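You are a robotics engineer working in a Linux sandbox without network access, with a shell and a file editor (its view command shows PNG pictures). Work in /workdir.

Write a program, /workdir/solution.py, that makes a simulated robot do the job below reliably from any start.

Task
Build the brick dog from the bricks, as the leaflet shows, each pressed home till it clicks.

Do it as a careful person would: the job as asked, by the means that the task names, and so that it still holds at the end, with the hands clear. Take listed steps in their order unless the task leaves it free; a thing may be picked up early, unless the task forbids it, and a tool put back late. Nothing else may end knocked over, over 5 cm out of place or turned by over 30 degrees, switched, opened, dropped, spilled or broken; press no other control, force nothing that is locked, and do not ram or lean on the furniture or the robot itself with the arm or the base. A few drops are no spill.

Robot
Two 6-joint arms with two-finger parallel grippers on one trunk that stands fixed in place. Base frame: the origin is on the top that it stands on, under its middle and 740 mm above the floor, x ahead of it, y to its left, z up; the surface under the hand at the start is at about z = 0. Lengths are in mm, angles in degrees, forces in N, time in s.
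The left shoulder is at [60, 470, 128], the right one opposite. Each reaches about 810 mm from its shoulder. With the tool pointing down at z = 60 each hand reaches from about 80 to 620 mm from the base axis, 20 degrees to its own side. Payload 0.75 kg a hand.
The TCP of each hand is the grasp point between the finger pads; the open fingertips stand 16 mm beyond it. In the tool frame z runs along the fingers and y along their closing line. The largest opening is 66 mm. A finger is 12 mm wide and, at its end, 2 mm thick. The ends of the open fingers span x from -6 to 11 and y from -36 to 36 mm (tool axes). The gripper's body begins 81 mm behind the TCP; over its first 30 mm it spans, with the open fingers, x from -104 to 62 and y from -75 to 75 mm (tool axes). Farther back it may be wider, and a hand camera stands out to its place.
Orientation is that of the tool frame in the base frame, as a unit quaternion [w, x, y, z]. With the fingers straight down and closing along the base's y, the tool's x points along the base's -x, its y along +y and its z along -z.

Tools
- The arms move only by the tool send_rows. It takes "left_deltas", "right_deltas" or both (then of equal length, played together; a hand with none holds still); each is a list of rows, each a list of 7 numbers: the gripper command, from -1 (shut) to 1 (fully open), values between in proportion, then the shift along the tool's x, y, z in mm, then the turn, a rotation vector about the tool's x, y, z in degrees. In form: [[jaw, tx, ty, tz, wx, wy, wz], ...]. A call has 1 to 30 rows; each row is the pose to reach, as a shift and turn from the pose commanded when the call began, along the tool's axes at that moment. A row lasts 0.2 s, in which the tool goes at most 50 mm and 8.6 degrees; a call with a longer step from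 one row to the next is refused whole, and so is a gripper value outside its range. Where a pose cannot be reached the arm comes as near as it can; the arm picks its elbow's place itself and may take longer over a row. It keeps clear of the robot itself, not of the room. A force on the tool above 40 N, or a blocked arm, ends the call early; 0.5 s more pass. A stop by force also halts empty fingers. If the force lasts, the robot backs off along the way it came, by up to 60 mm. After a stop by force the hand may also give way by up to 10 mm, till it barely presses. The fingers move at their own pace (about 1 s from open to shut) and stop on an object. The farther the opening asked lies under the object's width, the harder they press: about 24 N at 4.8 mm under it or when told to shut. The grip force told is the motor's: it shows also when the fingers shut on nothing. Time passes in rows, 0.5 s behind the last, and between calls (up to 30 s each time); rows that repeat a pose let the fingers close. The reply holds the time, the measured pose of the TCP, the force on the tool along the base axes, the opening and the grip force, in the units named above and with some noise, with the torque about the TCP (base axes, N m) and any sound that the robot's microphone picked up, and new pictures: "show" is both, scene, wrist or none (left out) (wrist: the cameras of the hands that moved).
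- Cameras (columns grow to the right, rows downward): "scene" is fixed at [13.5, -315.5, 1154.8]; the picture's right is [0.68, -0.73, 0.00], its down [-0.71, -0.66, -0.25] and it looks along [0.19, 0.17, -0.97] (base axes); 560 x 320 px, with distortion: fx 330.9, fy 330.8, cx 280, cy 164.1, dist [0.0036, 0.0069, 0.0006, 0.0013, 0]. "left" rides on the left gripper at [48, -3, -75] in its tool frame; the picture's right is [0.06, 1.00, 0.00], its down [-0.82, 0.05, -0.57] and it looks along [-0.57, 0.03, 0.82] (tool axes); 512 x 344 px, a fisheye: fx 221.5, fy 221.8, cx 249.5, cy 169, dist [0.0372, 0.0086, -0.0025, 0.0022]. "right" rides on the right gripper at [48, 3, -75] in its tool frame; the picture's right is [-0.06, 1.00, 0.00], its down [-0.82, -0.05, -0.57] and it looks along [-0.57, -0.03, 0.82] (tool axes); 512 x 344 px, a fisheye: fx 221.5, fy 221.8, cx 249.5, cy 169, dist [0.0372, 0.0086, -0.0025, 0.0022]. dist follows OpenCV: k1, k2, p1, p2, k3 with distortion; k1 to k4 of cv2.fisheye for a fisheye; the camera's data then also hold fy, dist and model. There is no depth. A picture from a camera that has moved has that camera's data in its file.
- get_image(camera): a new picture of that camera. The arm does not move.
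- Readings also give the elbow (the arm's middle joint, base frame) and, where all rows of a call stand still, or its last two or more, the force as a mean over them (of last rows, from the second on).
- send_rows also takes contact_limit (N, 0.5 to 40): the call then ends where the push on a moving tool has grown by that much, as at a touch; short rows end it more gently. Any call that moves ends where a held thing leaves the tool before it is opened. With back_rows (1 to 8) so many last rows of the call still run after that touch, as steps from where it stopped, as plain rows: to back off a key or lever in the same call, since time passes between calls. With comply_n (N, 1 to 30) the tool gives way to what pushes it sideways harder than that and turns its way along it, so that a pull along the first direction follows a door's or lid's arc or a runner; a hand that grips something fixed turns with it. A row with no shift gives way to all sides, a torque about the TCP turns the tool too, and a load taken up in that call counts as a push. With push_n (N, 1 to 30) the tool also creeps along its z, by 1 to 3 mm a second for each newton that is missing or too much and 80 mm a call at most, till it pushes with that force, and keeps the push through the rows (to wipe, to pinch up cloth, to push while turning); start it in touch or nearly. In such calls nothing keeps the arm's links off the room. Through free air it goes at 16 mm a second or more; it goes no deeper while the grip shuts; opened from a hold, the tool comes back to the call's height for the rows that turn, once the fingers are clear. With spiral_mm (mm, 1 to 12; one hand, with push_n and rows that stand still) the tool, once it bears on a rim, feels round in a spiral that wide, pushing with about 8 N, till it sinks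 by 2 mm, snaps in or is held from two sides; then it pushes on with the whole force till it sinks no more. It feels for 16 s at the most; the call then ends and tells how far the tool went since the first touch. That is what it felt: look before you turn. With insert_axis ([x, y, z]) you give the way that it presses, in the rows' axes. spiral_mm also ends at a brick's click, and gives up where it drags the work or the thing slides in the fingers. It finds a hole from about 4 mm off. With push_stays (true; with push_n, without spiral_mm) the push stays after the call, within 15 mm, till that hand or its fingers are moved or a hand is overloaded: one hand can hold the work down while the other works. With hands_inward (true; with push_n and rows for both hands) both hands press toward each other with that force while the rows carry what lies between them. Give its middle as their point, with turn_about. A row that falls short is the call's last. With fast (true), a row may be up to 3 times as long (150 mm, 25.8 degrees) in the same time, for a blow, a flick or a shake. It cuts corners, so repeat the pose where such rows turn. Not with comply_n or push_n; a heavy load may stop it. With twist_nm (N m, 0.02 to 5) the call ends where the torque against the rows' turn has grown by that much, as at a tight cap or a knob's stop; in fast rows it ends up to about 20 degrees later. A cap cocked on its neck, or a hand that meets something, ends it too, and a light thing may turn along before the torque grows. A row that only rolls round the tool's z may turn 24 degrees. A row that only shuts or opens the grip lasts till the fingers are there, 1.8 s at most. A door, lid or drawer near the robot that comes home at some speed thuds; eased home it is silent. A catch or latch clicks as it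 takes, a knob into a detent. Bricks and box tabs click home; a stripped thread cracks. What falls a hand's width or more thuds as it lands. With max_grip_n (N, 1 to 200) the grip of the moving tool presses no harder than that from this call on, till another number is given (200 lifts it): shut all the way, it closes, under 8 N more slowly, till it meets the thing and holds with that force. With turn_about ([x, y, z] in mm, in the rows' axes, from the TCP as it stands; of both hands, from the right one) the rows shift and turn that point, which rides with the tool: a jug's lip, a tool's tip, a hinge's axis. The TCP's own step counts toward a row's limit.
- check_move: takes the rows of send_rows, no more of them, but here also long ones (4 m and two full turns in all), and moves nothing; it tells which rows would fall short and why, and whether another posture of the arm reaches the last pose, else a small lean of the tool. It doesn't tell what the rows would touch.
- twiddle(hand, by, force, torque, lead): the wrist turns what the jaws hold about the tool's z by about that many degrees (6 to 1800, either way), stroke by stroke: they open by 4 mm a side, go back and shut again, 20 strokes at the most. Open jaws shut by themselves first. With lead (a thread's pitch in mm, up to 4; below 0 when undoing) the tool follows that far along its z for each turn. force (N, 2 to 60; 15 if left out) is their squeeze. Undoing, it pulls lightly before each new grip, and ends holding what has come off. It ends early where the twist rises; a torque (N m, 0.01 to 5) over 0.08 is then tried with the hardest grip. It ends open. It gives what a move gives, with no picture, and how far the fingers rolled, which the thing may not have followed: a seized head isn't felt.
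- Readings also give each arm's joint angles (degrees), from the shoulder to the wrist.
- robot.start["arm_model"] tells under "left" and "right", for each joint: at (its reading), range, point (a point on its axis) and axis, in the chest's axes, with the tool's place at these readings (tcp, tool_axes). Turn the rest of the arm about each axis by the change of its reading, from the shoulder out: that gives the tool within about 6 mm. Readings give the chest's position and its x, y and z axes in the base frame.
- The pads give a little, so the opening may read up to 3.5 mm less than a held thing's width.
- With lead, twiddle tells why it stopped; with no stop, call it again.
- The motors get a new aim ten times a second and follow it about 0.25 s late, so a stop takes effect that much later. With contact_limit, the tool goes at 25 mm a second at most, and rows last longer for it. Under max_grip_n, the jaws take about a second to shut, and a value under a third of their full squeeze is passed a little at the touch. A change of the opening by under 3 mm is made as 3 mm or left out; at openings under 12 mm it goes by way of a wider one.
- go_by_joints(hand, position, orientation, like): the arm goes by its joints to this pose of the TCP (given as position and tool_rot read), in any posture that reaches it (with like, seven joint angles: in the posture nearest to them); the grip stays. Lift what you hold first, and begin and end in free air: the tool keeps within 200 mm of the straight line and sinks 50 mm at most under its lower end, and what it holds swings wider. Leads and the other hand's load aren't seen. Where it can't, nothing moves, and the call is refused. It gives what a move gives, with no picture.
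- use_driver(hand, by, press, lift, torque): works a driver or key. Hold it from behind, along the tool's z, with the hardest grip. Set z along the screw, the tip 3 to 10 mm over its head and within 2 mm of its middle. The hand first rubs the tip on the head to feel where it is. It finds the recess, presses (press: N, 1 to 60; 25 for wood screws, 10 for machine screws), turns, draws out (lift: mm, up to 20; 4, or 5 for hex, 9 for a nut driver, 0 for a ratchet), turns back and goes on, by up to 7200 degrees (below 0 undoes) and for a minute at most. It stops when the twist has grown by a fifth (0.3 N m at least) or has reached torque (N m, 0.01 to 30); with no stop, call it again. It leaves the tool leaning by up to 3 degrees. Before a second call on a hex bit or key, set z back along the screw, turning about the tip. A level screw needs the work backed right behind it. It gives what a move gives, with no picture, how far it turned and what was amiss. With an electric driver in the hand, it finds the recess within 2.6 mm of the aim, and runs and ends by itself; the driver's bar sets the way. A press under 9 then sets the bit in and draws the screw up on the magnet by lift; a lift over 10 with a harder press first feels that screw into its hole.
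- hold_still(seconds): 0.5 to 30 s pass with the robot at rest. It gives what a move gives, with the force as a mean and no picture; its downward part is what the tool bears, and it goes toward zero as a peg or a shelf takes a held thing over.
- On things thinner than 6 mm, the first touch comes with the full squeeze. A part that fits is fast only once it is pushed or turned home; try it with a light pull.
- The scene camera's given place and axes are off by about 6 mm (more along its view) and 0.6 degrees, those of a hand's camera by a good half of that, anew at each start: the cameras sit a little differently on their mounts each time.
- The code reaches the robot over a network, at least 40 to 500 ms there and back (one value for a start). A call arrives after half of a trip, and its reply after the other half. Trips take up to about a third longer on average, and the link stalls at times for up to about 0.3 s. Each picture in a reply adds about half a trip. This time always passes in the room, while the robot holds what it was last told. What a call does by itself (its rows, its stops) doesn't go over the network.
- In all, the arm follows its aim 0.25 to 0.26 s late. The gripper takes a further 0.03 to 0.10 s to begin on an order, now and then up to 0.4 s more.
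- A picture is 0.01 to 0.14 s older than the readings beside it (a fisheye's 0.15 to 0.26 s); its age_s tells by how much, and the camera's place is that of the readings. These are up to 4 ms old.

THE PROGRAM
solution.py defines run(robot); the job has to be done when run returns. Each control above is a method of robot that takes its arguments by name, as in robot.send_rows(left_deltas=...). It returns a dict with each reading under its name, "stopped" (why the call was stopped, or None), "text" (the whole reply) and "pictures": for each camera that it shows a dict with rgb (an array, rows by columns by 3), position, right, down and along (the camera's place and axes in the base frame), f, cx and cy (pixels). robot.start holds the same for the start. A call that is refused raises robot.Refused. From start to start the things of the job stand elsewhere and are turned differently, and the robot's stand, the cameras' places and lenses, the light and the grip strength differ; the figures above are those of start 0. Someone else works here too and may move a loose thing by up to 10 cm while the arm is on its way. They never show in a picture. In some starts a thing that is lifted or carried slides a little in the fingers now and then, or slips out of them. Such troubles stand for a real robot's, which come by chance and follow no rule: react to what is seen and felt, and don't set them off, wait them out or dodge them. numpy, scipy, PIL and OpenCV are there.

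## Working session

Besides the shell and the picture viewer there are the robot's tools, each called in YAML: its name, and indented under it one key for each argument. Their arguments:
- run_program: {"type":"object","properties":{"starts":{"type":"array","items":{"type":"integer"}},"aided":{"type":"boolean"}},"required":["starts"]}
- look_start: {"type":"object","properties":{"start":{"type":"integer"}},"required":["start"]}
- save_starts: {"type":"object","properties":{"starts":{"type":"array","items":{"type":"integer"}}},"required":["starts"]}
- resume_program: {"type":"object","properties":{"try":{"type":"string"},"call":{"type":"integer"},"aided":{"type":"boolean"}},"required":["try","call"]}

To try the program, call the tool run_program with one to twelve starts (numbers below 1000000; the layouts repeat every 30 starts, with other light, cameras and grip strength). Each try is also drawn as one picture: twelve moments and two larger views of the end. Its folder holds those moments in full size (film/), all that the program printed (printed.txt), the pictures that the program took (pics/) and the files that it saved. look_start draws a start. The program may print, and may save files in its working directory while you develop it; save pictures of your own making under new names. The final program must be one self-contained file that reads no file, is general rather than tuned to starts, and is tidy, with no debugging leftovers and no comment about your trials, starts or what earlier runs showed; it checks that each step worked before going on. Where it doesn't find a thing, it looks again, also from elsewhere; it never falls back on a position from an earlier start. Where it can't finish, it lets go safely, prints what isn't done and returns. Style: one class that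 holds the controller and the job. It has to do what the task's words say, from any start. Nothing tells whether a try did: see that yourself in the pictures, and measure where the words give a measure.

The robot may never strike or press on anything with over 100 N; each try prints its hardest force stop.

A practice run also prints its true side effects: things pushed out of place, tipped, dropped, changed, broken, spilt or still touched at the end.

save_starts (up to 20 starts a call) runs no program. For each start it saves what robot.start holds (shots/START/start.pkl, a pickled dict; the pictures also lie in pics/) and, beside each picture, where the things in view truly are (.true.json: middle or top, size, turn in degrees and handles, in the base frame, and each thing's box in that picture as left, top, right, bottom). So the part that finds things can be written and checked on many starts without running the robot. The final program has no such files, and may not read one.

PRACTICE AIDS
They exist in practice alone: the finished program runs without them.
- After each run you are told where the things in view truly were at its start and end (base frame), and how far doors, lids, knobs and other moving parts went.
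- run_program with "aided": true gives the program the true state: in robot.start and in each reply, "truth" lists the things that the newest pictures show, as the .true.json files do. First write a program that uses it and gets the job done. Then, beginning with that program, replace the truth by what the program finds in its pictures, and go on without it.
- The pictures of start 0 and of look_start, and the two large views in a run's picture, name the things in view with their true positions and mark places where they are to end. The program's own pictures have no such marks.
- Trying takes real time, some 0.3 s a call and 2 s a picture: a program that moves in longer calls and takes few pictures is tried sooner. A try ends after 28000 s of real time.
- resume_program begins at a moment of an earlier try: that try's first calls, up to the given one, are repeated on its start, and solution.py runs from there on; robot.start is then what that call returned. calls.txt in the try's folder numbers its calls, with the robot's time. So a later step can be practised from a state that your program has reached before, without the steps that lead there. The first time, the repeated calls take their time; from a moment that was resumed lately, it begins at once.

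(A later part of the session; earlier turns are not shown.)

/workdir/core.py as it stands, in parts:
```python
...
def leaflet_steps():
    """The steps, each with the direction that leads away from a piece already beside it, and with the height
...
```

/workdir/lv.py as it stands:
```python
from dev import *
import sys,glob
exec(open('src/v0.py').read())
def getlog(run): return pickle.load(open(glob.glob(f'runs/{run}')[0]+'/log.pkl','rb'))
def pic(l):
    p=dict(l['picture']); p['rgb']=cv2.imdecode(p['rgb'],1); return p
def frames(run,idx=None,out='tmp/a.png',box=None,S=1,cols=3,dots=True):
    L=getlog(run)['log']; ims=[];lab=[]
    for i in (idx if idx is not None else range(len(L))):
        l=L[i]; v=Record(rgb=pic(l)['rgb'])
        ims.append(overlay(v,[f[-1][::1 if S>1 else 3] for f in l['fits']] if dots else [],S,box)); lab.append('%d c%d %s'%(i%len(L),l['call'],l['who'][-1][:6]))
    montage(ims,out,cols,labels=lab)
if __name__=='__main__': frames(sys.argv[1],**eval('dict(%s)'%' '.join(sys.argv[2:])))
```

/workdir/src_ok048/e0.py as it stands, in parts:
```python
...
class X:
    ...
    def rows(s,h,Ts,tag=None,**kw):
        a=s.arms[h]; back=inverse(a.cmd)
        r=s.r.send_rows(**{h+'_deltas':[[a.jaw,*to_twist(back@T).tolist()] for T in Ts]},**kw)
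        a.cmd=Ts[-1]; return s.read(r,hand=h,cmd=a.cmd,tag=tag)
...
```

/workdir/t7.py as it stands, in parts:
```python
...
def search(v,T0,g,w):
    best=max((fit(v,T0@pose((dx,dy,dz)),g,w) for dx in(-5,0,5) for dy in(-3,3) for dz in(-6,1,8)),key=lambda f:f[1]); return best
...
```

View /workdir/tmp/a.png

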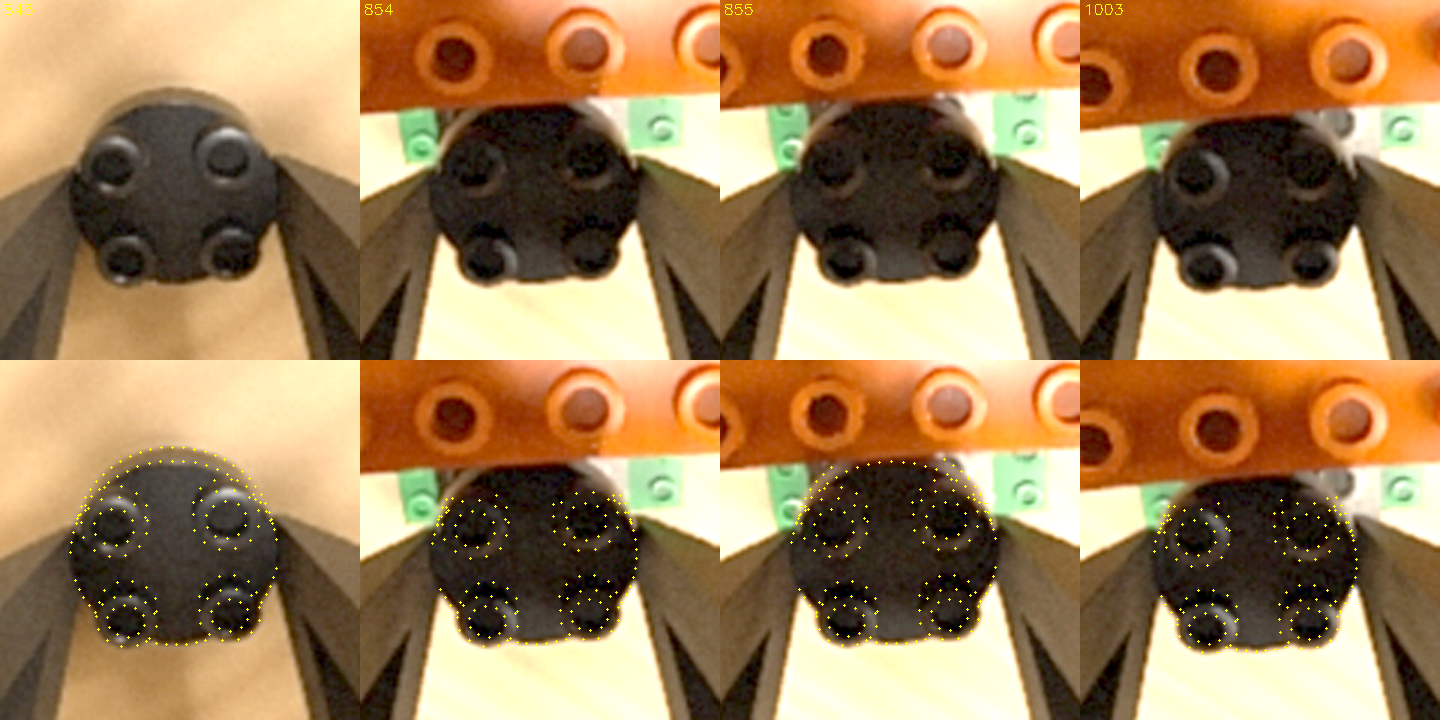

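```bash
cd /workdir; sed -n 200,385p src/v0.py
```

```text
        hollow += [(p + [(i - nx / 2) * PITCH, 0, 0], t) for i in range(1, nx) for p, t, _ in tubes]
    rings = [ring(STUD_RADIUS, STUD_HEIGHT, 12), ring(STUD_BORE, STUD_HEIGHT, 10), ring(STUD_RADIUS, 0, 12)]
    knobs = [(p + stud, t) for stud in studs for p, t, _ in rings]
    return Record(kind=kind, colour=colour, form=form, height=height, half=np.array([a, b]), studs=studs, corners=corners,
                  planes=np.array(planes, float), edges=joined(edges), knobs=joined(knobs), hollow=joined(hollow))

def behind_solid(planes, points, eye, margin=0.15):
    at_point = points @ planes[:, :3].T - planes[:, 3] + margin
    at_eye = planes[:, :3] @ eye - planes[:, 3] + margin
    slope = at_eye - at_point
    s = -at_point / np.where(np.abs(slope) < 1e-9, 1e-9, slope)
    enter = np.where(slope < 0, s, 0).max(1)
    leave = np.where(slope >= 0, s, 1).min(1)
    return np.maximum(enter, 0) < np.minimum(leave, 1)

def behind_studs(studs, points, eye):
    ray = eye - points
    rise = np.maximum(ray[:, 2], 1e-6)
    low = np.maximum((studs[0, 2] - points[:, 2]) / rise, 0)
    high = (studs[0, 2] + STUD_HEIGHT - 0.1 - points[:, 2]) / rise
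    hidden = np.zeros(len(points), bool)
    i = np.flatnonzero(high > low)
    to_stud = studs[None, :, :2] - points[i, None, :2]
    d = ray[i, None, :2]
    s = np.clip((to_stud * d).sum(2) / ((d * d).sum(2) + 1e-9), low[i, None], high[i, None])
    hidden[i] = (((to_stud - s[..., None] * d) ** 2).sum(2) < (STUD_RADIUS - 0.1) ** 2).any(1)
    return hidden

def visible_edges(view, T, parts, covers=(), details=True):
    """parts, covers: (shape, pose in the model's frame); T: model to camera."""
    eye = inverse(T)[:3, 3]
    curves = []
    for s, place in parts:
        e = apply(inverse(place), eye)
        own = [s.edges] + [s.knobs if unit(e)[2] > -0.3 else s.hollow] * details
        for sign in (-1, 1) if s.form == 'round' else ():
            angle = np.arctan2(e[1], e[0]) + sign * np.arccos(min(1, s.half[0] / (np.hypot(*e[:2]) + 1e-9)))
            x, y = s.half[0] * np.cos(angle), s.half[0] * np.sin(angle)
            own.append(line((x, y, 0), (x, y, s.height)))
        curves += [(apply(place, p), t @ place[:3, :3].T) for p, t in own]
    points, tangents = joined(curves)
    keep = np.flatnonzero(sample(view.usable, project(view, apply(T, points)), cv2.INTER_NEAREST) > 0)
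    for s, place in list(parts)[::-1] + list(covers):
        back = inverse(place)
        p, e = apply(back, points[keep]), apply(back, eye)
        hidden = behind_solid(s.planes, p, e)
        if len(s.studs):
            hidden |= behind_studs(s.studs, p, e)
        keep = keep[~hidden]
    return Record(points=points[keep], tangents=tangents[keep])

def linearise(view, T, edges):
    p = apply(T, edges.points)
    uv = project(view, p)
    J = np.stack([(project(view, p + 0.01 * T[:3, k]) - uv) / 0.01 for k in range(3)], -1)
    t = unit(np.einsum('nij,nj->ni', J, edges.tangents))
    normal = np.c_[-t[:, 1], t[:, 0]]
    row = np.einsum('ni,nij->nj', normal, J)
    return uv, normal, np.c_[row, np.cross(edges.points, row) * np.pi / 180]

def edge_strength(view, uv, normal):
    gx, gy = sample(view.gx, uv), sample(view.gy, uv)
    across = ((gx * normal[..., :1] + gy * normal[..., 1:]) ** 2).sum(-1)
    total = (gx * gx + gy * gy).sum(-1) + 1e-6
    return np.sqrt(across) * across / total

def nearest_edges(view, uv, normal, reach):
    s = np.arange(-reach - 1, reach + 1.01, 0.5)
    g = edge_strength(view, uv[:, None] + s[:, None] * normal[:, None], normal[:, None])
    mid = g[:, 1:-1]
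    peak = (mid >= g[:, :-2]) & (mid > g[:, 2:])
    merit = peak * mid / (mid + 8) * np.exp(-0.5 * (s[1:-1] / (0.7 * reach)) ** 2)
    i, k = np.arange(len(uv)), merit.argmax(1)
    a, b, c = g[i, k], g[i, k + 1], g[i, k + 2]
    offset = s[k + 1] + 0.5 * np.clip((a - c) / (2 * np.minimum(a - 2 * b + c, -1e-6)), -0.5, 0.5)
    return offset, (merit[i, k] > 0) * b * b / (b * b + 25)

def fit_edges(view, T, parts, covers, spread, reaches=(4, 4, 3, 3, 2, 2, 1.5, 1.5, 1.5)):
    """Fits the model to the picture's edges. 'free' and H give the fit without the prior, for the filter."""
    start, stiffness = T, np.diag(1 / np.array(spread, float) ** 2)
    edges = visible_edges(view, T, parts, covers)
    if len(edges.points) < 20:
        return Record(T=T, match=0.0, count=0, uv=np.zeros((0, 2)), merit=np.zeros(0))
    for reach in reaches:
        uv, normal, A = linearise(view, T, edges)
        offset, trust = nearest_edges(view, uv, normal, reach)
        step, H = solve_step(A, offset, trust, stiffness, to_twist(inverse(start) @ T), reach)
        T = T @ from_twist(step)
    merit = trust * np.exp(-0.5 * ((offset - A @ step) / 0.5) ** 2)
    H = H - stiffness + np.eye(6) / 15 ** 2
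    free = T @ from_twist(np.linalg.solve(H, stiffness @ to_twist(inverse(start) @ T)))
    return Record(T=T, free=free, H=H, match=float(merit.mean()), count=len(merit), uv=uv, merit=merit)

def first_colour(parts, eye, directions):
    nearest, colour = np.full(len(directions), np.inf), np.zeros(len(directions), int)
    for s, place in parts:
        back = inverse(place)
        at_eye = s.planes[:, :3] @ apply(back, eye) - s.planes[:, 3]
        slope = directions @ back[:3, :3].T @ s.planes[:, :3].T
        reach = -at_eye / np.where(np.abs(slope) < 1e-9, 1e-9, slope)
        enter, leave = np.where(slope < 0, reach, 0).max(1), np.where(slope >= 0, reach, np.inf).min(1)
        hit = (enter < leave) & (enter < nearest)
        nearest[hit], colour[hit] = enter[hit], CHANNEL.get(s.colour, -1)
    return colour

def colour_borders(view, T, parts, covers=()):
    edges = visible_edges(view, T, parts, covers, details=False)
    eye = inverse(T)[:3, 3]
    side = unit(np.cross(edges.points - eye, edges.tangents)) * 0.8
    plus, minus = (first_colour(list(parts) + list(covers), eye, edges.points + s - eye) for s in (side, -side))
    keep = (plus != minus) & (plus >= 0) & (minus >= 0)
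    return Record(points=edges.points[keep], tangents=edges.tangents[keep], plus=plus[keep], minus=minus[keep])

def nearest_borders(view, uv, normal, borders, reach):
    width = 6
    s = np.arange(-reach - width, reach + width + 1.0)
    path = uv[:, None] + s[:, None] * normal[:, None]
    rows = np.arange(len(uv))
    chances = np.stack([sample(c, path) for c in view.colour]) * sample(view.usable, path, cv2.INTER_NEAREST)
    ahead, behind = chances[borders.plus, rows], chances[borders.minus, rows]
    total = np.cumsum(np.c_[np.zeros(len(uv)), ahead - behind], 1)
    k = np.arange(width, len(s) - width + 1)
    merit = np.minimum(total[:, k + width] - total[:, k], total[:, k - width] - total[:, k]) / width
    place = s[k] - 0.5
    best = (merit * np.exp(-0.5 * (place / (1.2 * reach)) ** 2)).argmax(1)
    return place[best], np.clip(merit[rows, best], 0, 1)

def solve_step(A, offset, trust, stiffness, drift, reach):
    step = np.zeros(6)
    for scale in (reach, reach / 2, reach / 3):
        w = trust / (1 + ((offset - A @ step) / scale) ** 2) ** 2
        H = A.T @ (A * w[:, None]) + stiffness
        step = np.linalg.solve(H, A.T @ (w * offset) - stiffness @ drift)
    return step, H

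def fit_borders(view, T, parts, covers=(), spread=(10, 10, 5, 2, 2, 5), reaches=(30, 20, 12, 8, 5, 5)):
    start, stiffness = T, np.diag(1 / np.array(spread, float) ** 2)
    for index, reach in enumerate(reaches):
        if index % 2 == 0:
            borders = colour_borders(view, T, parts, covers)
        if len(borders.points) < 8:
            return Record(T=T, match=0.0)
        uv, normal, A = linearise(view, T, borders)
        offset, trust = nearest_borders(view, uv, normal, borders, reach)
        step, _ = solve_step(A, offset, trust / reach, stiffness, to_twist(inverse(start) @ T), reach)
        T = T @ from_twist(step)
    return Record(T=T, match=float(np.mean(trust * np.exp(-0.5 * ((offset - A @ step) / 2) ** 2))))

TIP_FRONT, TIP_BACK, TIP_OUTER = (8.0, -0.07, 16.0), (-1.8, -0.07, 16.0), (8.0, 1.6, 16.0)
ROOT_BACK, ROOT_OUTER = (-27.7, 7.1, -55.0), (18.0, 24.3, -35.0)
FINGER_HULLS = (
    [(8.6, 0.1, 16.6), (-2.6, 0.1, 16.6), (8.6, 2.3, 16.6), (-2.6, 2.3, 16.6), (-29, 6.5, -55), (23, 3, -48), (21, 31, -48), (-29, 40, -55)],
    [(x, y, z) for x, z in ((17, -27), (31, -34), (40, -60), (-30, -60)) for y in (4, 90)],
)

@lru_cache(None)
def finger_shapes():
    shapes = []
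    for corners in FINGER_HULLS:
        for side in (-1, 1):
            faces = np.unique(ConvexHull(np.array(corners, float) * [1, side, 1]).equations.round(5), axis=0)
            shapes.append((Record(planes=faces * [1, 1, 1, -1], studs=(), colour='finger'), side))
    return shapes

def finger_covers(tool, width):
    return [(s, tool @ pose((0, side * width / 2, 0))) for s, side in finger_shapes()]

def fit_fingers(view, T, width):
    lines = [line(TIP_FRONT, TIP_BACK, 0.4)]
    for tip, root in ((TIP_BACK, ROOT_BACK), (TIP_OUTER, ROOT_OUTER)):
        lines.append(line(tip, np.add(tip, 0.8 * np.subtract(root, tip))))
    points, tangents = joined(lines)
    points = points + [0, width / 2, 0]
    edges = Record(points=np.vstack([points, points * [1, -1, 1]]), tangents=np.vstack([tangents, tangents * [1, -1, 1]]))
    stiffness, fits = np.diag(1 / np.array([8, 8, 8, 0.3, 0.3, 0.3]) ** 2), []
    for shift in [(x, y, z) for x in (-5, 0, 5) for y in (-3, 3) for z in (-7, 0, 7)]:
        guess = T @ pose(shift)
        for reach in (10, 10, 8, 6, 4, 3, 2, 2, 1.5):
            uv, normal, A = linearise(view, guess, edges)
            offset, trust = nearest_edges(view, uv, normal, reach)
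            step, _ = solve_step(A, offset, trust, stiffness, to_twist(inverse(T) @ guess), reach)
            guess = guess @ from_twist(step)
        fits.append(Record(T=guess, match=float(np.mean(trust * np.exp(-0.5 * ((offset - A @ step) / 0.5) ** 2)))))
    return max(fits, key=lambda f: f.match)
```

```bash
cd /workdir; cat > t49.py <<'E'
from lv import *
np.set_printoptions(suppress=True,precision=2,linewidth=200)
run=sys.argv[1]; a,b=int(sys.argv[2]),int(sys.argv[3])
for l in getlog(run)['landings']:
    if a<=l['call']<=b:
        J,g=l['J'],l['goal']; R=l['seen'][:3,:3]
        print('call',l['call'],'goal',g,'dog',l['seen'][:2,3],'moved',(R.T@(l['after'][:3,3]-l['seen'][:3,3])) if 'after' in l else None)
        print('   J in dog frame x:',(R.T@J[:3])[0],' y:',(R.T@J[:3])[1],' z',J[2])
        for q,c,f in l['qs']: print('     q-g',q-g,'cmd-g',c-g,'xyz',R.T@J[:3]@(q-g),f)
E
python t49.py 048_start124 850 866; python t49.py 048_start124 1035 1041
```

```text
call 854 goal [ 61.5   -0.81 109.73   0.45  71.97  21.16] dog [ 183.19 -206.84] moved [-5.13 -0.14 -0.25]
   J in dog frame x: [-2.1   0.05 -4.86 -1.17 -3.26  0.  ]  y: [ 5.47  0.03 -1.84  3.1  -1.23 -0.  ]  z [ 0.   -5.87 -4.9   0.03  0.05 -0.  ]
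     q-g [ 0.1  -0.75  0.45 -0.1  -0.37  0.33] cmd-g [-0.   -1.27 -0.36  0.   -0.   -0.  ] xyz [-1.13 -0.13  2.14] -0.1
     q-g [-0.28 -0.73  0.03  0.14  0.29 -0.27] cmd-g [-0.07 -1.27 -0.67  0.07  0.25 -0.22] xyz [-0.72 -1.53  4.14] -3.1
     q-g [-0.04 -0.76  0.25 -0.02 -0.07 -0.09] cmd-g [ 0.04 -1.27 -0.68  0.01  0.13 -0.11] xyz [-0.94 -0.69  3.25] -3.5
     q-g [ 0.04 -0.83  0.1  -0.09 -0.1   0.01] cmd-g [ 0.05 -1.27 -0.75  0.02  0.15 -0.09] xyz [-0.19 -0.13  4.33] -2.6
     q-g [ 0.04 -0.2   0.09 -0.06  0.18  0.  ] cmd-g [ 0.05 -0.18 -0.75  0.02  0.15 -0.09] xyz [-1.06 -0.34  0.74] -2.8
call 862 goal [ 61.45  -1.03 110.13   1.    72.83  21.56] dog [ 178.12 -210.73] moved [-2.99  0.4  -1.  ]
   J in dog frame x: [-2.12  0.09 -4.82 -1.17 -3.26  0.  ]  y: [ 5.37  0.01 -1.87  3.11 -1.23 -0.  ]  z [ 0.   -5.78 -4.83  0.06  0.12 -0.  ]
     q-g [ 0.06 -0.62  0.52 -0.12 -0.36  0.39] cmd-g [ 0.   -1.28 -0.36 -0.   -0.    0.  ] xyz [-1.38 -0.61  1.01] -2.1
     q-g [ 0.04 -0.66  0.15  0.04  0.07 -0.03] cmd-g [-0.04 -1.28 -0.71  0.08  0.24 -0.26] xyz [-1.14 -0.01  3.11] -0.5
     q-g [-0.09 -0.73  0.19 -0.04  0.01 -0.03] cmd-g [-0.06 -1.28 -0.77  0.07  0.21 -0.25] xyz [-0.78 -0.98  3.31] -2.9
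     q-g [-0.03 -0.77  0.19  0.05 -0.03 -0.25] cmd-g [-0.03 -1.28 -0.82  0.08  0.21 -0.24] xyz [-0.9  -0.35  3.51] -4.3
     q-g [-0.06 -0.73 -0.18  0.07 -0.02 -0.03] cmd-g [-0.03 -1.28 -0.86  0.07  0.21 -0.18] xyz [0.91 0.23 5.1 ] -0.9
     q-g [-0.08 -0.8   0.08 -0.02 -0.13 -0.02] cmd-g [-0.01 -1.28 -0.83  0.06  0.22 -0.18] xyz [ 0.18 -0.47  4.21] -1.4
     q-g [-0.02 -0.43  0.06  0.2  -0.06 -0.3 ] cmd-g [-0.01 -0.19 -0.83  0.06  0.22 -0.18] xyz [-0.33  0.47  2.2 ] 1.0
call 866 goal [ 61.73  -1.97 111.23   1.05  72.57  21.88] dog [ 174.43 -214.12] moved [-3.86 -0.72 -1.15]
   J in dog frame x: [-2.13  0.09 -4.83 -1.19 -3.25  0.  ]  y: [ 5.28  0.02 -1.89  3.1  -1.25 -0.  ]  z [ 0.   -5.69 -4.83  0.06  0.11 -0.  ]
     q-g [-0.04 -0.77  0.59  0.08 -0.1   0.02] cmd-g [-0.   -1.29 -0.36  0.   -0.   -0.  ] xyz [-2.61 -1.    1.48] -2.8
     q-g [ 0.04 -0.77  0.19 -0.05 -0.34  0.03] cmd-g [ 0.03 -1.29 -0.76 -0.05  0.07 -0.01] xyz [0.14 0.08 3.47] -2.2
     q-g [ 0.09 -0.3   0.17 -0.11  0.16  0.1 ] cmd-g [ 0.03 -0.25 -0.76 -0.05  0.07 -0.01] xyz [-1.45 -0.41  0.86] -2.9
call 1040 goal [ 82.83 -15.83 125.65  -0.3   71.9   25.75] dog [  68.21 -261.2 ] moved [-4.36  7.58 -0.13]
   J in dog frame x: [-1.83  0.06 -4.77 -1.39 -3.16  0.  ]  y: [ 4.    0.03 -2.21  3.   -1.47 -0.  ]  z [ 0.   -4.39 -4.82 -0.02  0.1  -0.  ]
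     q-g [ 0.06 -1.28  0.31 -0.1  -0.15  0.37] cmd-g [-0.   -1.5  -0.36 -0.   -0.   -0.  ] xyz [-1.03 -0.54  4.1 ] -0.4
     q-g [ 0.32 -1.33  0.22 -0.1  -0.01  0.01] cmd-g [-0.04 -1.5  -0.57  0.07  0.1  -0.25] xyz [-1.52  0.46  4.8 ] -1.5
     q-g [-0.09 -1.33  0.12  0.16  0.13 -0.12] cmd-g [-0.17 -1.5  -0.65  0.11  0.11 -0.25] xyz [-1.12 -0.37  5.3 ] -0.8
     q-g [ 0.05 -1.39  0.18 -0.06 -0.17  0.25] cmd-g [-0.14 -1.5  -0.69  0.06  0.07 -0.22] xyz [-0.42 -0.16  5.19] -1.5
     q-g [-0.05 -0.5   0.13  0.03  0.05 -0.14] cmd-g [-0.14 -0.03 -0.69  0.06  0.07 -0.22] xyz [-0.75 -0.48  1.58] 1.9
```

```bash
cd /workdir; cat > t50.py <<'E'
from lv import *
import core, re
np.set_printoptions(suppress=True,precision=2,linewidth=200)
steps=core.leaflet_steps(); rows=[]
for r in sorted(glob.glob('runs/04[238]_*'))+sorted(glob.glob('runs/04[9]_*'))+sorted(glob.glob('runs/05*')):
    if len(sys.argv)>1 and not re.search(sys.argv[1],r): continue
    try: D=getlog(r[5:])
    except Exception as e: continue
    parts={l['call']:l['dog'][1] for l in D['log'] if l['dog']}
    out={}
    for l in D['landings']:
        if not l['held'] or 'after' not in l: continue
        n=parts[l['call']]-1
        if n>17: continue
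        st=steps[n]; J,g=l['J'],l['goal']; R=l['seen'][:3,:3]
        p=np.r_[st.site[:3,3],1]; mv=R.T@((l['after']-l['seen'])@p)[:3]
        a=np.r_[st.away,0] if st.away.any() else np.array([1.,0,0]); Ja=a@R.T@J[:3]
        q0=l['qs'][0][0]-g; q0[1]=0
        rows.append((r[5:],n,bool(st.away.any()),mv@a,abs(Ja@core.DITHER),Ja@q0,len(l['qs'])-1,l['aside'],(R[:2,:2].T@l['shift'])@a[:2],l['hand'],q0[2],(l['qs'][-1][1]-l['qs'][0][1])[2]))
pickle.dump(rows,open('tmp/rows.pkl','wb'))
import collections
for n in range(18):
    R=[r for r in rows if r[1]==n]; runs=len({r[0] for r in R}); A=np.array([r[3:9] for r in R],float)
    c=collections.Counter(r[0] for r in R)
    print(n,steps[n].kind,steps[n].away,'landings/run %.2f max %d'%(len(R)/runs,max(c.values())),'moved med %.2f, <-1.5: %.2f'%(np.median(A[:,0]),(A[:,0]<-1.5).mean()),'shakes %.1f'%A[:,3].mean(),'aside med %.2f'%np.median(A[:,4]))
A=np.array([r[3:9] for r in rows if r[2] and 'start124' not in r[0]],float)
for lo,hi in ((0,2),(2,4),(4,5.5),(5.5,7),(7,12)):
    for l2,h2 in ((-9,-1),(-1,1),(1,9)):
        m=(A[:,1]>=lo)&(A[:,1]<hi)&(A[:,2]>=l2)&(A[:,2]<h2)
        if m.any(): print('amp',lo,hi,'first miss',l2,h2,m.sum(),'moved mean %.2f'%A[m,0].mean(),'aside %.2f'%np.median(A[m,4]))
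for run in sorted({r[0] for r in rows}):
    print(run,*['%s %.2f±%.2f (%d) |'%(h,np.mean(v),np.std(v),len(v)) for h in('left','right') for v in [[r[11] for r in rows if r[0]==run and r[9]==h]] if v])
E
python t50.py
```

```text
0 white 2x4 [0. 0.] landings/run 1.97 max 9 moved med -0.09, <-1.5: 0.01 shakes 3.3 aside med 0.85
1 white 2x4 [0. 0.] landings/run 1.43 max 4 moved med 0.01, <-1.5: 0.00 shakes 2.8 aside med 0.51
2 red round [0. 0.] landings/run 1.26 max 4 moved med -0.05, <-1.5: 0.02 shakes 3.2 aside med 0.63
3 orange 2x2 [0. 0.] landings/run 2.26 max 12 moved med -0.01, <-1.5: 0.00 shakes 3.5 aside med 0.79
4 orange 2x2 [0. 0.] landings/run 1.74 max 9 moved med -0.09, <-1.5: 0.02 shakes 3.5 aside med 0.70
5 white 2x8 [0. 0.] landings/run 1.74 max 7 moved med -0.01, <-1.5: 0.02 shakes 3.5 aside med 0.63
6 orange 2x3 [0. 0.] landings/run 1.46 max 5 moved med -0.03, <-1.5: 0.00 shakes 3.2 aside med 0.60
7 black 2x3 [-1.  0.] landings/run 1.60 max 5 moved med -1.04, <-1.5: 0.29 shakes 3.9 aside med 0.74
8 orange 2x2 [-1.  0.] landings/run 1.66 max 6 moved med -0.96, <-1.5: 0.21 shakes 4.2 aside med 0.61
9 blue plate [0. 0.] landings/run 1.71 max 8 moved med -0.04, <-1.5: 0.02 shakes 3.3 aside med 0.70
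10 orange slope [0. 0.] landings/run 1.37 max 4 moved med 0.02, <-1.5: 0.00 shakes 3.2 aside med 0.51
11 white 2x4 [0. 0.] landings/run 2.09 max 12 moved med -0.10, <-1.5: 0.00 shakes 3.4 aside med 0.87
12 white 1x2 [0. 0.] landings/run 2.11 max 7 moved med -0.07, <-1.5: 0.00 shakes 3.4 aside med 0.69
13 orange 2x4 [0. 0.] landings/run 1.54 max 8 moved med 0.04, <-1.5: 0.00 shakes 3.1 aside med 0.60
14 black round [1. 0.] landings/run 3.20 max 27 moved med -2.32, <-1.5: 0.79 shakes 4.2 aside med 1.63
15 orange 2x2 [0. 0.] landings/run 1.32 max 3 moved med 0.02, <-1.5: 0.00 shakes 3.2 aside med 0.48
16 black slope [ 0. -1.] landings/run 2.47 max 18 moved med -1.93, <-1.5: 0.65 shakes 3.9 aside med 1.08
17 black slope [0. 1.] landings/run 1.97 max 9 moved med -1.52, <-1.5: 0.51 shakes 4.3 aside med 0.89
amp 0 2 first miss -1 1 17 moved mean -1.61 aside 0.91
amp 0 2 first miss 1 9 25 moved mean -1.15 aside 0.58
amp 2 4 first miss -9 -1 1 moved mean -0.69 aside 1.04
amp 2 4 first miss -1 1 30 moved mean -1.51 aside 0.87
amp 2 4 first miss 1 9 51 moved mean -1.32 aside 0.78
amp 4 5.5 first miss -1 1 46 moved mean -1.99 aside 1.03
amp 4 5.5 first miss 1 9 63 moved mean -1.75 aside 1.14
amp 5.5 7 first miss -1 1 52 moved mean -2.02 aside 1.41
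amp 5.5 7 first miss 1 9 52 moved mean -1.89 aside 0.93
amp 7 12 first miss -1 1 6 moved mean -0.82 aside 0.45
amp 7 12 first miss 1 9 3 moved mean -1.77 aside 0.84
042_start100 right -0.17±0.09 (21) |
042_start101 left -0.13±0.15 (5) | right 0.01±0.07 (29) |
042_start107 right -0.11±0.06 (31) |
042_start90 right -0.08±0.07 (26) |
042_start91 left -0.09±0.15 (22) | right 0.02±0.12 (17) |
042_start92 left -0.03±0.15 (36) | right -0.02±0.04 (7) |
042_start93 right -0.22±0.12 (31) |
042_start94 right 0.07±0.11 (24) |
042_start95 left -0.04±0.23 (5) | right -0.07±0.12 (31) |
042_start96 right -0.30±0.16 (33) |
042_start97 left -0.29±0.13 (9) | right 0.11±0.12 (29) |
042_start98 left -0.09±0.07 (54) | right -0.19±0.22 (3) |
043_start102 left 0.08±0.16 (2) | right -0.30±0.25 (28) |
043_start103 right -0.19±0.15 (33) |
043_start104 left -0.07±0.09 (23) | right -0.17±0.08 (18) |
043_start105 left 0.24±0.12 (7) | right -0.14±0.08 (32) |
043_start106 left 0.03±0.12 (5) | right -0.21±0.09 (21) |
043_start108 left -0.04±0.14 (18) | right -0.05±0.22 (8) |
043_start109 right -0.03±0.08 (23) |
043_start110 right -0.07±0.05 (26) |
043_start111 left 0.02±0.20 (15) | right 0.04±0.10 (17) |
043_start112 left -0.08±0.19 (14) | right -0.11±0.19 (17) |
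043_start113 left 0.63±0.00 (1) | right -0.21±0.12 (39) |
043_start99 right -0.21±0.12 (27) |
048_start114 left -0.44±0.11 (5) | right -0.06±0.07 (35) |
048_start115 left -0.06±0.07 (12) | right -0.11±0.10 (10) |
048_start116 right 0.04±0.12 (28) |
048_start117 right -0.11±0.08 (27) |
048_start118 right -0.27±0.11 (26) |
048_start119 right -0.09±0.07 (30) |
048_start120 right -0.06±0.07 (24) |
048_start121 left -0.19±0.13 (15) | right -0.18±0.13 (18) |
048_start122 left -0.01±0.01 (2) |
048_start123 right 0.08±0.12 (26) |
048_start124 right -0.34±0.12 (48) |
048_start125 left 0.16±0.20 (6) | right -0.05±0.11 (49) |
```

```bash
cd /workdir; cat > t51.py <<'E'
from lv import *
import core, re, collections
np.set_printoptions(suppress=True,precision=1,linewidth=220)
steps=core.leaflet_steps()
for r in sorted(glob.glob('runs/04[2389]_*'))+sorted(glob.glob('runs/05*')):
    if len(sys.argv)>2 and not re.search(sys.argv[2],r): continue
    try: D=getlog(r[5:])
    except Exception as e: continue
    parts={l['call']:l['dog'][1] for l in D['log'] if l['dog']}
    G=collections.defaultdict(list)
    for l in D['landings']:
        if l['held'] and 'after' in l: G[parts[l['call']]-1].append(l)
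    for n,ls in G.items():
        if len(ls)>=int(sys.argv[1]) and 'start124' not in r:
            print(r[5:],n,steps[n].kind,ls[0]['hand'],ls[0]['call'],ls[0]['goal'].round(0))
            for l in ls[:12]:
                R=l['seen'][:3,:3]; p=np.r_[steps[n].site[:3,3],1]; mv=R.T@((l['after']-l['seen'])@p)[:3]; J,g=l['J'],l['goal']
                print('    n',len(l['qs'])-1,'shift',R[:2,:2].T@l['shift'],'aside %.1f above %.1f'%(l['aside'],l['above']),'moved',mv,'hover miss',(R.T@J[:3]@(l['qs'][-2][0]-g)),'landed',(R.T@J[:3]@(l['qs'][-1][0]-g)),'roll %.1f'%(l['qs'][-1][0]-g)[5])
E
python t51.py 8 | head -150
```

```text
042_start101 3 orange 2x2 right 173 [ 75.  14. 106.   2.  58.   5.]
    n 4 shift [0.8 0.8] aside 1.2 above 4.7 moved [-0.  -0.   0.2] hover miss [-0.2  0.9  5.1] landed [0.8 0.8 0.5] roll 0.3
    n 5 shift [0.2 1.2] aside 1.2 above 6.1 moved [ 0.  -0.6 -1. ] hover miss [0.  0.9 3.5] landed [0.4 0.6 0.4] roll -0.1
    n 1 shift [-0.9 -0.2] aside 0.9 above 3.9 moved [-0.1 -0.1 -0.2] hover miss [-0.4  0.6  3.1] landed [-0.8  0.  -0.5] roll 0.1
    n 2 shift [-0.3  0.9] aside 1.0 above 5.6 moved [-0.   0.2 -0.4] hover miss [-0.1  1.1  3.2] landed [-0.3  1.1  0.9] roll -0.0
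    n 7 shift [1.2 0.8] aside 1.4 above 4.0 moved [ 0.   0.1 -0.1] hover miss [-0.   1.5  4.3] landed [ 0.8  0.6 -0.4] roll -0.2
    n 4 shift [-0.3 -0.6] aside 0.7 above 4.6 moved [ 0.3  0.1 -0.7] hover miss [0.2 1.  3.9] landed [ 0.9 -0.2 -0.7] roll 0.2
    n 1 shift [-0.6 -0.1] aside 0.6 above 5.8 moved [-0.1 -0.  -0.5] hover miss [-0.1  0.7  3.9] landed [-0.5  0.7  1. ] roll -0.0
    n 6 shift [ 0.7 -0.8] aside 1.0 above 4.0 moved [-0.1 -0.3 -0.1] hover miss [0.  0.3 4.2] landed [-0.  -0.9 -0.4] roll 0.2
    n 5 shift [0.4 0.4] aside 0.6 above 4.4 moved [ 0.2 -0.  -0.2] hover miss [-0.3  1.5  5.6] landed [ 0.6  0.6 -0.4] roll -0.1
042_start92 16 black slope left 684 [59. 13. 89. 13. 84. 65.]
    n 4 shift [-0.5 -0.9] aside 1.1 above 8.0 moved [0.9 1.5 0.5] hover miss [0.2 0.  4.3] landed [0.3 0.1 4.3] roll 0.1
    n 6 shift [-1.1 -1.2] aside 1.7 above 7.8 moved [ 1.5  2.1 -0.9] hover miss [-0.   0.2  2.9] landed [0.2 0.3 2.8] roll 0.2
    n 1 shift [-1.  -1.2] aside 1.6 above 7.9 moved [ 1.9  2.  -0.2] hover miss [ 0.3 -0.   3.1] landed [0.8 0.3 3.1] roll -0.0
    n 6 shift [-0.1 -0.8] aside 0.9 above 7.5 moved [-0.3  1.4 -0.3] hover miss [-0.6 -0.   3. ] landed [-0.5  0.   3. ] roll 0.0
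    n 2 shift [-0.7 -1.2] aside 1.4 above 8.0 moved [ 1.3  2.4 -0.4] hover miss [-0.4 -0.1  3.3] landed [-0.   0.1  3.3] roll 0.1
    n 1 shift [-1.  -1.4] aside 1.9 above 8.2 moved [ 1.1  2.  -0. ] hover miss [-0.2 -0.3  4.1] landed [0.4 0.  4.1] roll -0.0
    n 6 shift [-0.6 -1.2] aside 1.4 above 8.1 moved [ 1.1  0.8 -0.1] hover miss [ 0.2 -0.2  3.7] landed [ 0.2 -0.2  3.7] roll 0.1
    n 2 shift [-0.5 -1. ] aside 1.1 above 7.5 moved [1.6 1.4 0.2] hover miss [-0.  -0.3  3.8] landed [ 0.2 -0.2  3.7] roll 0.2
    n 8 shift [ 1.7 -0.5] aside 1.7 above 5.0 moved [ 0.3  1.3 -0.1] hover miss [0.4 0.4 1.9] landed [1.7 0.8 0.4] roll 0.1
    n 1 shift [ 0.3 -0.1] aside 0.3 above 4.5 moved [ 0.3  1.4 -0.2] hover miss [ 0.3  0.1 -0.2] landed [ 1.   0.8 -0.1] roll 0.1
042_start95 9 blue plate right 307 [59. 22. 84. -3. 76. 34.]
    n 5 shift [0.5 1.1] aside 1.3 above 7.2 moved [-0.2  0.  -0.2] hover miss [-0.1  0.6  4.2] landed [0.2 1.1 2.6] roll 0.1
    n 4 shift [2.3 2.2] aside 3.2 above 6.7 moved [-1.7 -1.1 -0.1] hover miss [-0.2  0.5  2.7] landed [0.5 1.  2.4] roll -0.2
    n 5 shift [0.7 0.4] aside 0.9 above 6.5 moved [ 0.4 -0.2  0.1] hover miss [ 0.3 -0.1  3. ] landed [0.8 0.2 2.6] roll -0.1
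    n 2 shift [-0.1  0.2] aside 0.2 above 6.4 moved [ 0.3 -0.2 -0.3] hover miss [-0.1 -0.   2.8] landed [-0.1 -0.   1.9] roll 0.0
    n 2 shift [0.6 1.2] aside 1.4 above 4.2 moved [ 0.3 -0.1  0.1] hover miss [0.2 0.2 4. ] landed [0.2 0.4 0.4] roll 0.2
    n 4 shift [-2.  -0.6] aside 2.1 above 4.5 moved [-0.4 -0.4 -0. ] hover miss [-0.4  0.1 -0.1] landed [-1.4 -0.9 -0. ] roll 0.2
    n 1 shift [ 1.2 -1.3] aside 1.8 above 6.1 moved [ 0.   0.2 -0.2] hover miss [ 0.2 -0.4  2.4] landed [ 0.5 -0.2  1.9] roll 0.2
    n 2 shift [ 0.4 -0.5] aside 0.7 above 4.5 moved [-0.4  0.4  0.1] hover miss [0.3 0.4 6. ] landed [-1.  -0.2  0.4] roll -0.1
042_start97 13 orange 2x4 left 490 [68. 38. 51. -4. 77.  5.]
    n 3 shift [-0.1 -0.5] aside 0.6 above 7.8 moved [-0.6  0.1 -0.5] hover miss [-0.2  0.1  4.2] landed [-0.7 -0.3  2.7] roll 0.2
    n 2 shift [-0.4  0.1] aside 0.5 above 7.1 moved [-0.2 -0.6 -0.8] hover miss [-0.1 -0.1  2.3] landed [-0.5 -0.4  1.5] roll 0.2
    n 3 shift [0.1 0.5] aside 0.5 above 5.9 moved [ 0.1 -0.1  0. ] hover miss [0.1 0.3 2.1] landed [0.3 0.6 1.8] roll -0.0
    n 2 shift [ 0.2 -4.1] aside 4.1 above 9.6 moved [-0.2  3.4 -0.5] hover miss [0.2 0.2 2.7] landed [ 0.  -0.4  4.7] roll 0.2
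    n 4 shift [0.5 0.1] aside 0.7 above 6.2 moved [-0.3  0.1 -0.7] hover miss [ 0.4 -0.1  3.6] landed [-0.1 -0.1  0.7] roll -0.2
    n 2 shift [-0.6  1.1] aside 1.3 above 4.0 moved [-0.  -0.2 -0.5] hover miss [0.3 0.1 3. ] landed [ 0.   0.6 -1. ] roll 0.1
    n 2 shift [ 0.5 -0.7] aside 0.9 above 6.3 moved [-0.1  0.2 -1.6] hover miss [0.5 0.2 6.9] landed [0.2 0.6 0. ] roll 0.1
    n 3 shift [ 0.4 -0.3] aside 0.7 above 4.8 moved [ 0.3  0.7 -0.1] hover miss [ 0.   0.4 -0.8] landed [-0.1  0.5  0.3] roll -0.2
042_start98 16 black slope left 670 [ 85.  -3. 109.   2.  69. -26.]
    n 6 shift [ 0.3 -2. ] aside 2.1 above 5.5 moved [-0.1  3.5 -0.2] hover miss [-0.1 -0.1  2.8] landed [0.1 0.9 1.1] roll 0.2
    n 5 shift [ 0.4 -1.8] aside 1.9 above 6.3 moved [-0.3  3.  -0.5] hover miss [-0.2  0.2  2.7] landed [0.  0.6 1.5] roll 0.2
    n 4 shift [-0.2 -1. ] aside 1.1 above 6.0 moved [-0.2  2.8 -0. ] hover miss [-0.2  0.5  1.9] landed [-0.3  1.2  1.8] roll 0.2
    n 6 shift [ 0.9 -3. ] aside 3.1 above 5.6 moved [-0.2  3.1 -0.3] hover miss [ 0.1 -0.2  3.6] landed [ 0.5 -0.2  1. ] roll 0.0
    n 4 shift [ 0.8 -2. ] aside 2.2 above 5.7 moved [-1.   4.3  0. ] hover miss [-0.5 -0.2  2.7] landed [-0.6  1.1  1.5] roll 0.5
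    n 2 shift [-1.6 -1.6] aside 2.2 above 6.8 moved [ 0.3  2.8 -0.2] hover miss [-0.6  0.2  2.7] landed [-0.5  0.6  2.4] roll -0.2
    n 2 shift [ 0.2 -1.7] aside 1.8 above 6.1 moved [-0.1  2.   0.3] hover miss [-0.2  0.2  2.2] landed [0.  0.3 2.1] roll -0.4
    n 5 shift [ 1. -3.] aside 3.2 above 6.1 moved [-0.1  3.7 -0. ] hover miss [-0.2 -0.1  4.7] landed [ 0.1 -0.1  1.9] roll 0.2
    n 7 shift [ 0.1 -3.1] aside 3.2 above 4.3 moved [0.6 3.8 0.4] hover miss [ 0.3 -0.1  3.8] landed [0.6 0.2 0.8] roll -0.1
    n 5 shift [-0.1 -0.8] aside 0.8 above 6.0 moved [ 0.1  3.4 -0.5] hover miss [-0.2  0.6  2.7] landed [-0.1  1.2  1.1] roll 0.2
    n 5 shift [-0.1 -1.7] aside 1.7 above 5.8 moved [ 0.1  3.5 -0.2] hover miss [-0.3  0.4  2.7] landed [-0.1  0.5  1.3] roll 0.0
    n 3 shift [ 0.  -1.1] aside 1.2 above 5.4 moved [-0.4  2.6 -0.3] hover miss [-0.2  0.3  2.5] landed [-0.4  0.2  0.9] roll -0.2
042_start98 17 black slope left 863 [ 85.  -5. 113.  -8.  96. 162.]
    n 5 shift [-0.5  2.2] aside 2.3 above 4.7 moved [ 1.1 -3.5 -0.1] hover miss [-0.   0.6  5.2] landed [ 0.4 -0.5  0.1] roll 0.1
    n 2 shift [-0.8  2. ] aside 2.3 above 5.1 moved [ 1.3 -4.2 -0.5] hover miss [-0.4  0.6  4.3] landed [ 0.2 -0.6  0.2] roll 0.2
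    n 2 shift [-0.7  1.9] aside 2.1 above 4.6 moved [ 1.3 -4.6  0. ] hover miss [-0.2  0.5  4.3] landed [ 0.1 -0.7  0.2] roll 0.2
    n 4 shift [-0.3  1.6] aside 1.7 above 4.5 moved [ 1.2 -3.4 -0.5] hover miss [-0.2  1.   4.3] landed [ 0.2  0.  -0.4] roll 0.0
    n 3 shift [0.3 1.6] aside 1.8 above 5.1 moved [ 0.9 -3.4 -0.3] hover miss [-0.1  0.6  5.6] landed [ 0.  -0.4  0.4] roll 0.2
    n 2 shift [-0.5  1.5] aside 1.6 above 4.5 moved [ 0.7 -3.4  0. ] hover miss [-0.2  0.9  4.6] landed [ 0.1 -0.3  0.2] roll -0.1
    n 3 shift [-0.5  1.4] aside 1.7 above 4.1 moved [ 1.5 -4.4 -0.3] hover miss [-0.2  0.7  5.1] landed [ 0.1 -0.3 -0.9] roll 0.0
    n 3 shift [1.  1.4] aside 1.8 above 4.5 moved [ 1.3 -3.9 -0.4] hover miss [0.1 0.  4.3] landed [ 0.4 -0.8 -0.4] roll -0.1
    n 5 shift [-0.7  0. ] aside 0.7 above 4.7 moved [ 0.3 -1.   0.2] hover miss [-0.4  0.1  4.5] landed [-0.3 -0.4  0.5] roll 0.0
043_start103 3 orange 2x2 right 136 [37. 22. 94. -1. 63. 20.]
    n 5 shift [0.2 1.7] aside 1.7 above 3.6 moved [-0.1 -0.2 -0.2] hover miss [ 0.6 -0.3  3.8] landed [ 0.   1.3 -1. ] roll -0.2
    n 3 shift [ 0.2 -2.2] aside 2.2 above 6.0 moved [-0.3  0.2 -0.7] hover miss [ 0.1 -1.   3.7] landed [-0.1 -1.3  0.9] roll 0.1
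    n 4 shift [ 0.4 -1.8] aside 1.9 above 6.4 moved [ 0.1 -0.1 -0.2] hover miss [-0.2 -0.3  3.1] landed [ 0.4 -1.2  1.9] roll -0.1
    n 2 shift [ 0.9 -1.8] aside 2.0 above 5.6 moved [ 0.  -0.3 -0.3] hover miss [ 0.4 -0.7  3.3] landed [ 0.9 -1.4  1. ] roll -0.0
    n 1 shift [0.1 0.7] aside 0.7 above 5.7 moved [ 0.2 -0.1 -0.2] hover miss [ 0.1 -0.4  2.6] landed [0.1 0.6 1.2] roll 0.0
    n 2 shift [-0.6 -0.7] aside 1.0 above 5.8 moved [-0.4 -0.1 -0.6] hover miss [ 0.2 -0.3  0.9] landed [-0.3 -0.3  0.9] roll 0.1
    n 5 shift [ 0.3 -2.1] aside 2.1 above 6.0 moved [ 0.  -0.3 -0.2] hover miss [-0.1 -0.5  3.8] landed [ 0.3 -1.1  1.5] roll -0.1
    n 2 shift [1.4 0. ] aside 1.4 above 4.8 moved [-0.2  0.1 -0.6] hover miss [ 0.6 -0.7  4.2] landed [ 0.5  0.5 -0.4] roll 0.3
    n 4 shift [-0.   0.8] aside 0.8 above 4.6 moved [ 0.2 -0.3 -0.2] hover miss [ 0.3 -1.2  4.9] landed [ 0.2  0.4 -0.5] roll -0.2
    n 2 shift [ 0.4 -1.3] aside 1.4 above 5.5 moved [-0.2  0.4 -0.4] hover miss [ 0.  -0.2  1.2] landed [ 0.1 -0.5  0.9] roll 0.1
    n 3 shift [ 0.3 -1.2] aside 1.3 above 5.9 moved [ 0.2 -0.3 -0.4] hover miss [ 0.1 -0.9  4. ] landed [ 0.5 -1.1  1.3] roll -0.1
    n 3 shift [ 0.3 -0.2] aside 0.4 above 5.8 moved [-0.2  0.2 -0.1] hover miss [ 0.1 -0.   2.7] landed [0.1 0.2 1.4] roll -0.2
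043_start105 11 white 2x4 right 379 [ 72.  22.  81.  -2.  78. -62.]
    n 4 shift [ 1.1 -0.5] aside 1.2 above 4.6 moved [-0.1  0.   0.4] hover miss [0.2 0.  3.1] landed [ 0.8 -0.4  1. ] roll 0.1
    n 2 shift [-0.2 -0.3] aside 0.4 above 5.5 moved [ 0.  -0.1 -0. ] hover miss [0.  0.  2.8] landed [ 0.1 -0.4  1.2] roll -0.0
    n 4 shift [ 0.5 -1.7] aside 1.8 above 6.2 moved [-0.6  0.4 -0.3] hover miss [-0.1 -0.5  2.2] landed [-0.  -1.2  1.6] roll -0.3
    n 4 shift [ 0.4 -1.2] aside 1.3 above 6.4 moved [-0.4  0.1  0. ] hover miss [-0.2 -0.2  2.1] landed [ 0.3 -1.1  2.1] roll 0.1
    n 2 shift [ 0.9 -0.3] aside 1.0 above 5.8 moved [-0.4  0.1 -0.7] hover miss [ 0.1 -0.2  2.3] landed [ 0.3 -0.7  0.7] roll 0.1
    n 5 shift [-0.4 -0.7] aside 0.9 above 5.3 moved [-0.2  0.1 -0.1] hover miss [-0.3 -0.1  1.5] landed [ 0.2 -0.8  1. ] roll -0.3
    n 2 shift [-0. -1.] aside 1.1 above 5.0 moved [-0.3  0.  -0. ] hover miss [-0.3  0.2  3. ] landed [-0.  -0.3  0.6] roll -0.0
    n 7 shift [0.6 0.7] aside 0.9 above 5.6 moved [-0.5  0.  -0.4] hover miss [-0.1  0.2  1. ] landed [-0.3  0.2  0.7] roll 0.1
    n 1 shift [-0.6 -0. ] aside 0.6 above 4.0 moved [-0.1 -0.1  0.6] hover miss [-0.3 -0.3  4.2] landed [-0.9 -0.1  0.8] roll -0.3
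    n 3 shift [0.1 0.2] aside 0.2 above 5.6 moved [-0.5  0.1 -0.3] hover miss [-0.5  0.1  0.9] landed [-0.7  0.3  1. ] roll -0.1
    n 4 shift [ 1.3 -0.5] aside 1.4 above 6.4 moved [-0.7 -0.3 -0.2] hover miss [ 0.4 -0.3  2.9] landed [ 0.3 -0.7  1.9] roll 0.1
    n 3 shift [ 0.7 -0.4] aside 0.8 above 5.8 moved [-0.3  0.1 -0.9] hover miss [-0.2  0.   2.1] landed [ 0.2 -0.2  0.5] roll 0.0
048_start114 14 black round right 442 [61. 19. 83. -2. 79. 49.]
    n 6 shift [ 2.4 -0. ] aside 2.4 above 4.0 moved [-3.4 -0.3 -0.2] hover miss [-0.5 -0.2 -0.4] landed [-0.6 -0.3 -0.3] roll -0.1
    n 8 shift [3.  0.8] aside 3.1 above 4.9 moved [-4.8 -0.2 -0.2] hover miss [-0.5  0.3  0.5] landed [-0.7  0.5  0.6] roll 0.0
    n 3 shift [2.8 1.4] aside 3.2 above 4.7 moved [-4.3 -0.2 -0.7] hover miss [-0.2  0.1  0. ] landed [-0.1  1.4 -0.2] roll 0.0
    n 5 shift [ 1.6 -1.1] aside 2.0 above 4.6 moved [-4.4  0.  -0.2] hover miss [-0.3 -0.5 -0.5] landed [-1.  -0.4 -0.2] roll -0.0
    n 6 shift [2.7 1.9] aside 3.4 above 5.6 moved [-3.7 -0.5 -0.4] hover miss [0.4 0.4 1. ] landed [-0.  1.  1.] roll 0.1
    n 2 shift [1.3 1. ] aside 1.7 above 4.6 moved [-3.8 -0.5 -0.1] hover miss [-0.1  0.   0.1] landed [-0.1  0.6  0.2] roll -0.0
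    n 2 shift [ 2.2 -0.1] aside 2.2 above 4.0 moved [-3.2 -0.4 -0.4] hover miss [ 0.1 -0.3 -0.7] landed [ 0.6  0.8 -0.8] roll -0.0
    n 3 shift [1.8 0.6] aside 2.0 above 5.3 moved [-3.2 -1.  -0. ] hover miss [0.2 0.2 1.3] landed [-0.7 -0.1  1.1] roll 0.0
    n 2 shift [1.5 0.8] aside 1.8 above 5.6 moved [-1.8 -0.4  0. ] hover miss [0.1 0.4 1.7] landed [0.1 0.3 1.6] roll -0.0
    n 4 shift [1.6 0.2] aside 1.6 above 5.2 moved [-3.1 -0.2 -0.1] hover miss [ 0.2 -0.   1. ] landed [-1.  -0.2  1. ] roll -0.1
    n 2 shift [2.5 0.7] aside 2.7 above 5.2 moved [-2.6 -0.6 -0.3] hover miss [ 0.3 -0.3  0.8] landed [ 0.8 -0.   0.6] roll -0.1
    n 4 shift [ 1.2 -0.4] aside 1.2 above 3.7 moved [-4.2 -0.3 -0.1] hover miss [-0.2 -0.1 -1. ] landed [-1.4 -0.4 -0.7] roll -0.0
048_start125 0 white 2x4 right 43 [ 68.  17. 108.  -3.  57. -47.]
    n 5 shift [ 0.2 -0.6] aside 0.7 above 4.5 moved [-0.4 -0.1 -0.2] hover miss [1.1 0.7 3.9] landed [-0.2 -0.6  0.1] roll -0.1
    n 4 shift [-0.2  1.1] aside 1.1 above 5.5 moved [ 0.2  0.1 -0.4] hover miss [0.9 1.2 4.7] landed [-0.1  1.   0.6] roll -0.1
    n 5 shift [0.5 0.8] aside 1.0 above 5.6 moved [ 0.3  0.2 -0.3] hover miss [0.5 0.5 4.6] landed [0.7 0.9 0.9] roll 0.1
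    n 1 shift [0.8 0.4] aside 0.9 above 4.3 moved [-0.4  0.   0.3] hover miss [1.  0.9 5.1] landed [0.4 0.2 0.3] roll -0.2
    n 4 shift [1.3 2.1] aside 2.5 above 5.8 moved [-0.1  0.1 -0. ] hover miss [0.9 1.4 5.3] landed [1.  1.4 1.3] roll -0.1
    n 4 shift [-1.   1.2] aside 1.7 above 5.0 moved [ 0.1  0.  -0. ] hover miss [1.3 1.1 5.6] landed [0.1 1.1 0.7] roll 0.3
    n 1 shift [-0.4 -1.1] aside 1.2 above 5.1 moved [-0.2 -0.3 -1.1] hover miss [1.  1.  4.4] landed [-0.6 -0.4 -0.4] roll 0.1
    n 6 shift [ 1.9 -0.1] aside 1.9 above 5.3 moved [-0.1  0.3  0.1] hover miss [ 0.2 -0.1  2.6] landed [ 0.8 -0.   1. ] roll -0.1
    n 3 shift [0.5 0.4] aside 0.7 above 4.0 moved [ 0.1 -0.1 -0.2] hover miss [1.1 1.2 5.1] landed [ 0.5  0.4 -0.7] roll -0.1
048_start125 4 orange 2x2 right 270 [59. 26. 87. -3. 67. 33.]
    n 8 shift [0.8 0.3] aside 0.9 above 6.4 moved [ 0.2  0.2 -0.1] hover miss [ 0.1 -0.5  3.9] landed [0.9 0.6 1.7] roll 0.2
    n 6 shift [ 0.  -0.8] aside 0.8 above 4.5 moved [-0.3 -0.1 -0.6] hover miss [0.1 0.3 3.6] landed [-0.3 -0.8 -0.5] roll -0.0
    n 5 shift [-0.6  0.5] aside 0.9 above 3.7 moved [ 0. -0.  0.] hover miss [0.1 0.4 4.1] landed [-0.8  0.3 -0.5] roll 0.1
    n 4 shift [1.2 0.5] aside 1.3 above 4.8 moved [-0.1 -0.1 -0.2] hover miss [0.9 0.5 4.3] landed [ 0.9  0.3 -0. ] roll 0.1
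    n 4 shift [1.2 1.2] aside 1.7 above 7.4 moved [ 0.1 -0.3 -0.3] hover miss [ 0.8 -0.1  4.2] landed [1.1 0.4 2.6] roll -0.1
    n 8 shift [-0.   0.8] aside 0.8 above 5.3 moved [-0.2 -0.1  0.1] hover miss [0.3 0.7 2.5] landed [0.6 0.6 1. ] roll -0.1
    n 7 shift [-0.2 -0.8] aside 0.9 above 4.8 moved [ 0.2 -0.1 -0. ] hover miss [ 0.1 -0.   3.3] landed [0.4 0.1 0.4] roll 0.1
    n 2 shift [1.4 0.9] aside 1.7 above 5.0 moved [-1.4 -1.1 -1.5] hover miss [0.6 0.4 3.7] landed [-0.7 -0.4 -1.3] roll -0.1
    n 3 shift [-0.1  0.3] aside 0.3 above 3.0 moved [-0.2 -0.  -0.3] hover miss [0.6 0.7 5.1] landed [-0.3  0.4 -1.6] roll 0.2
```

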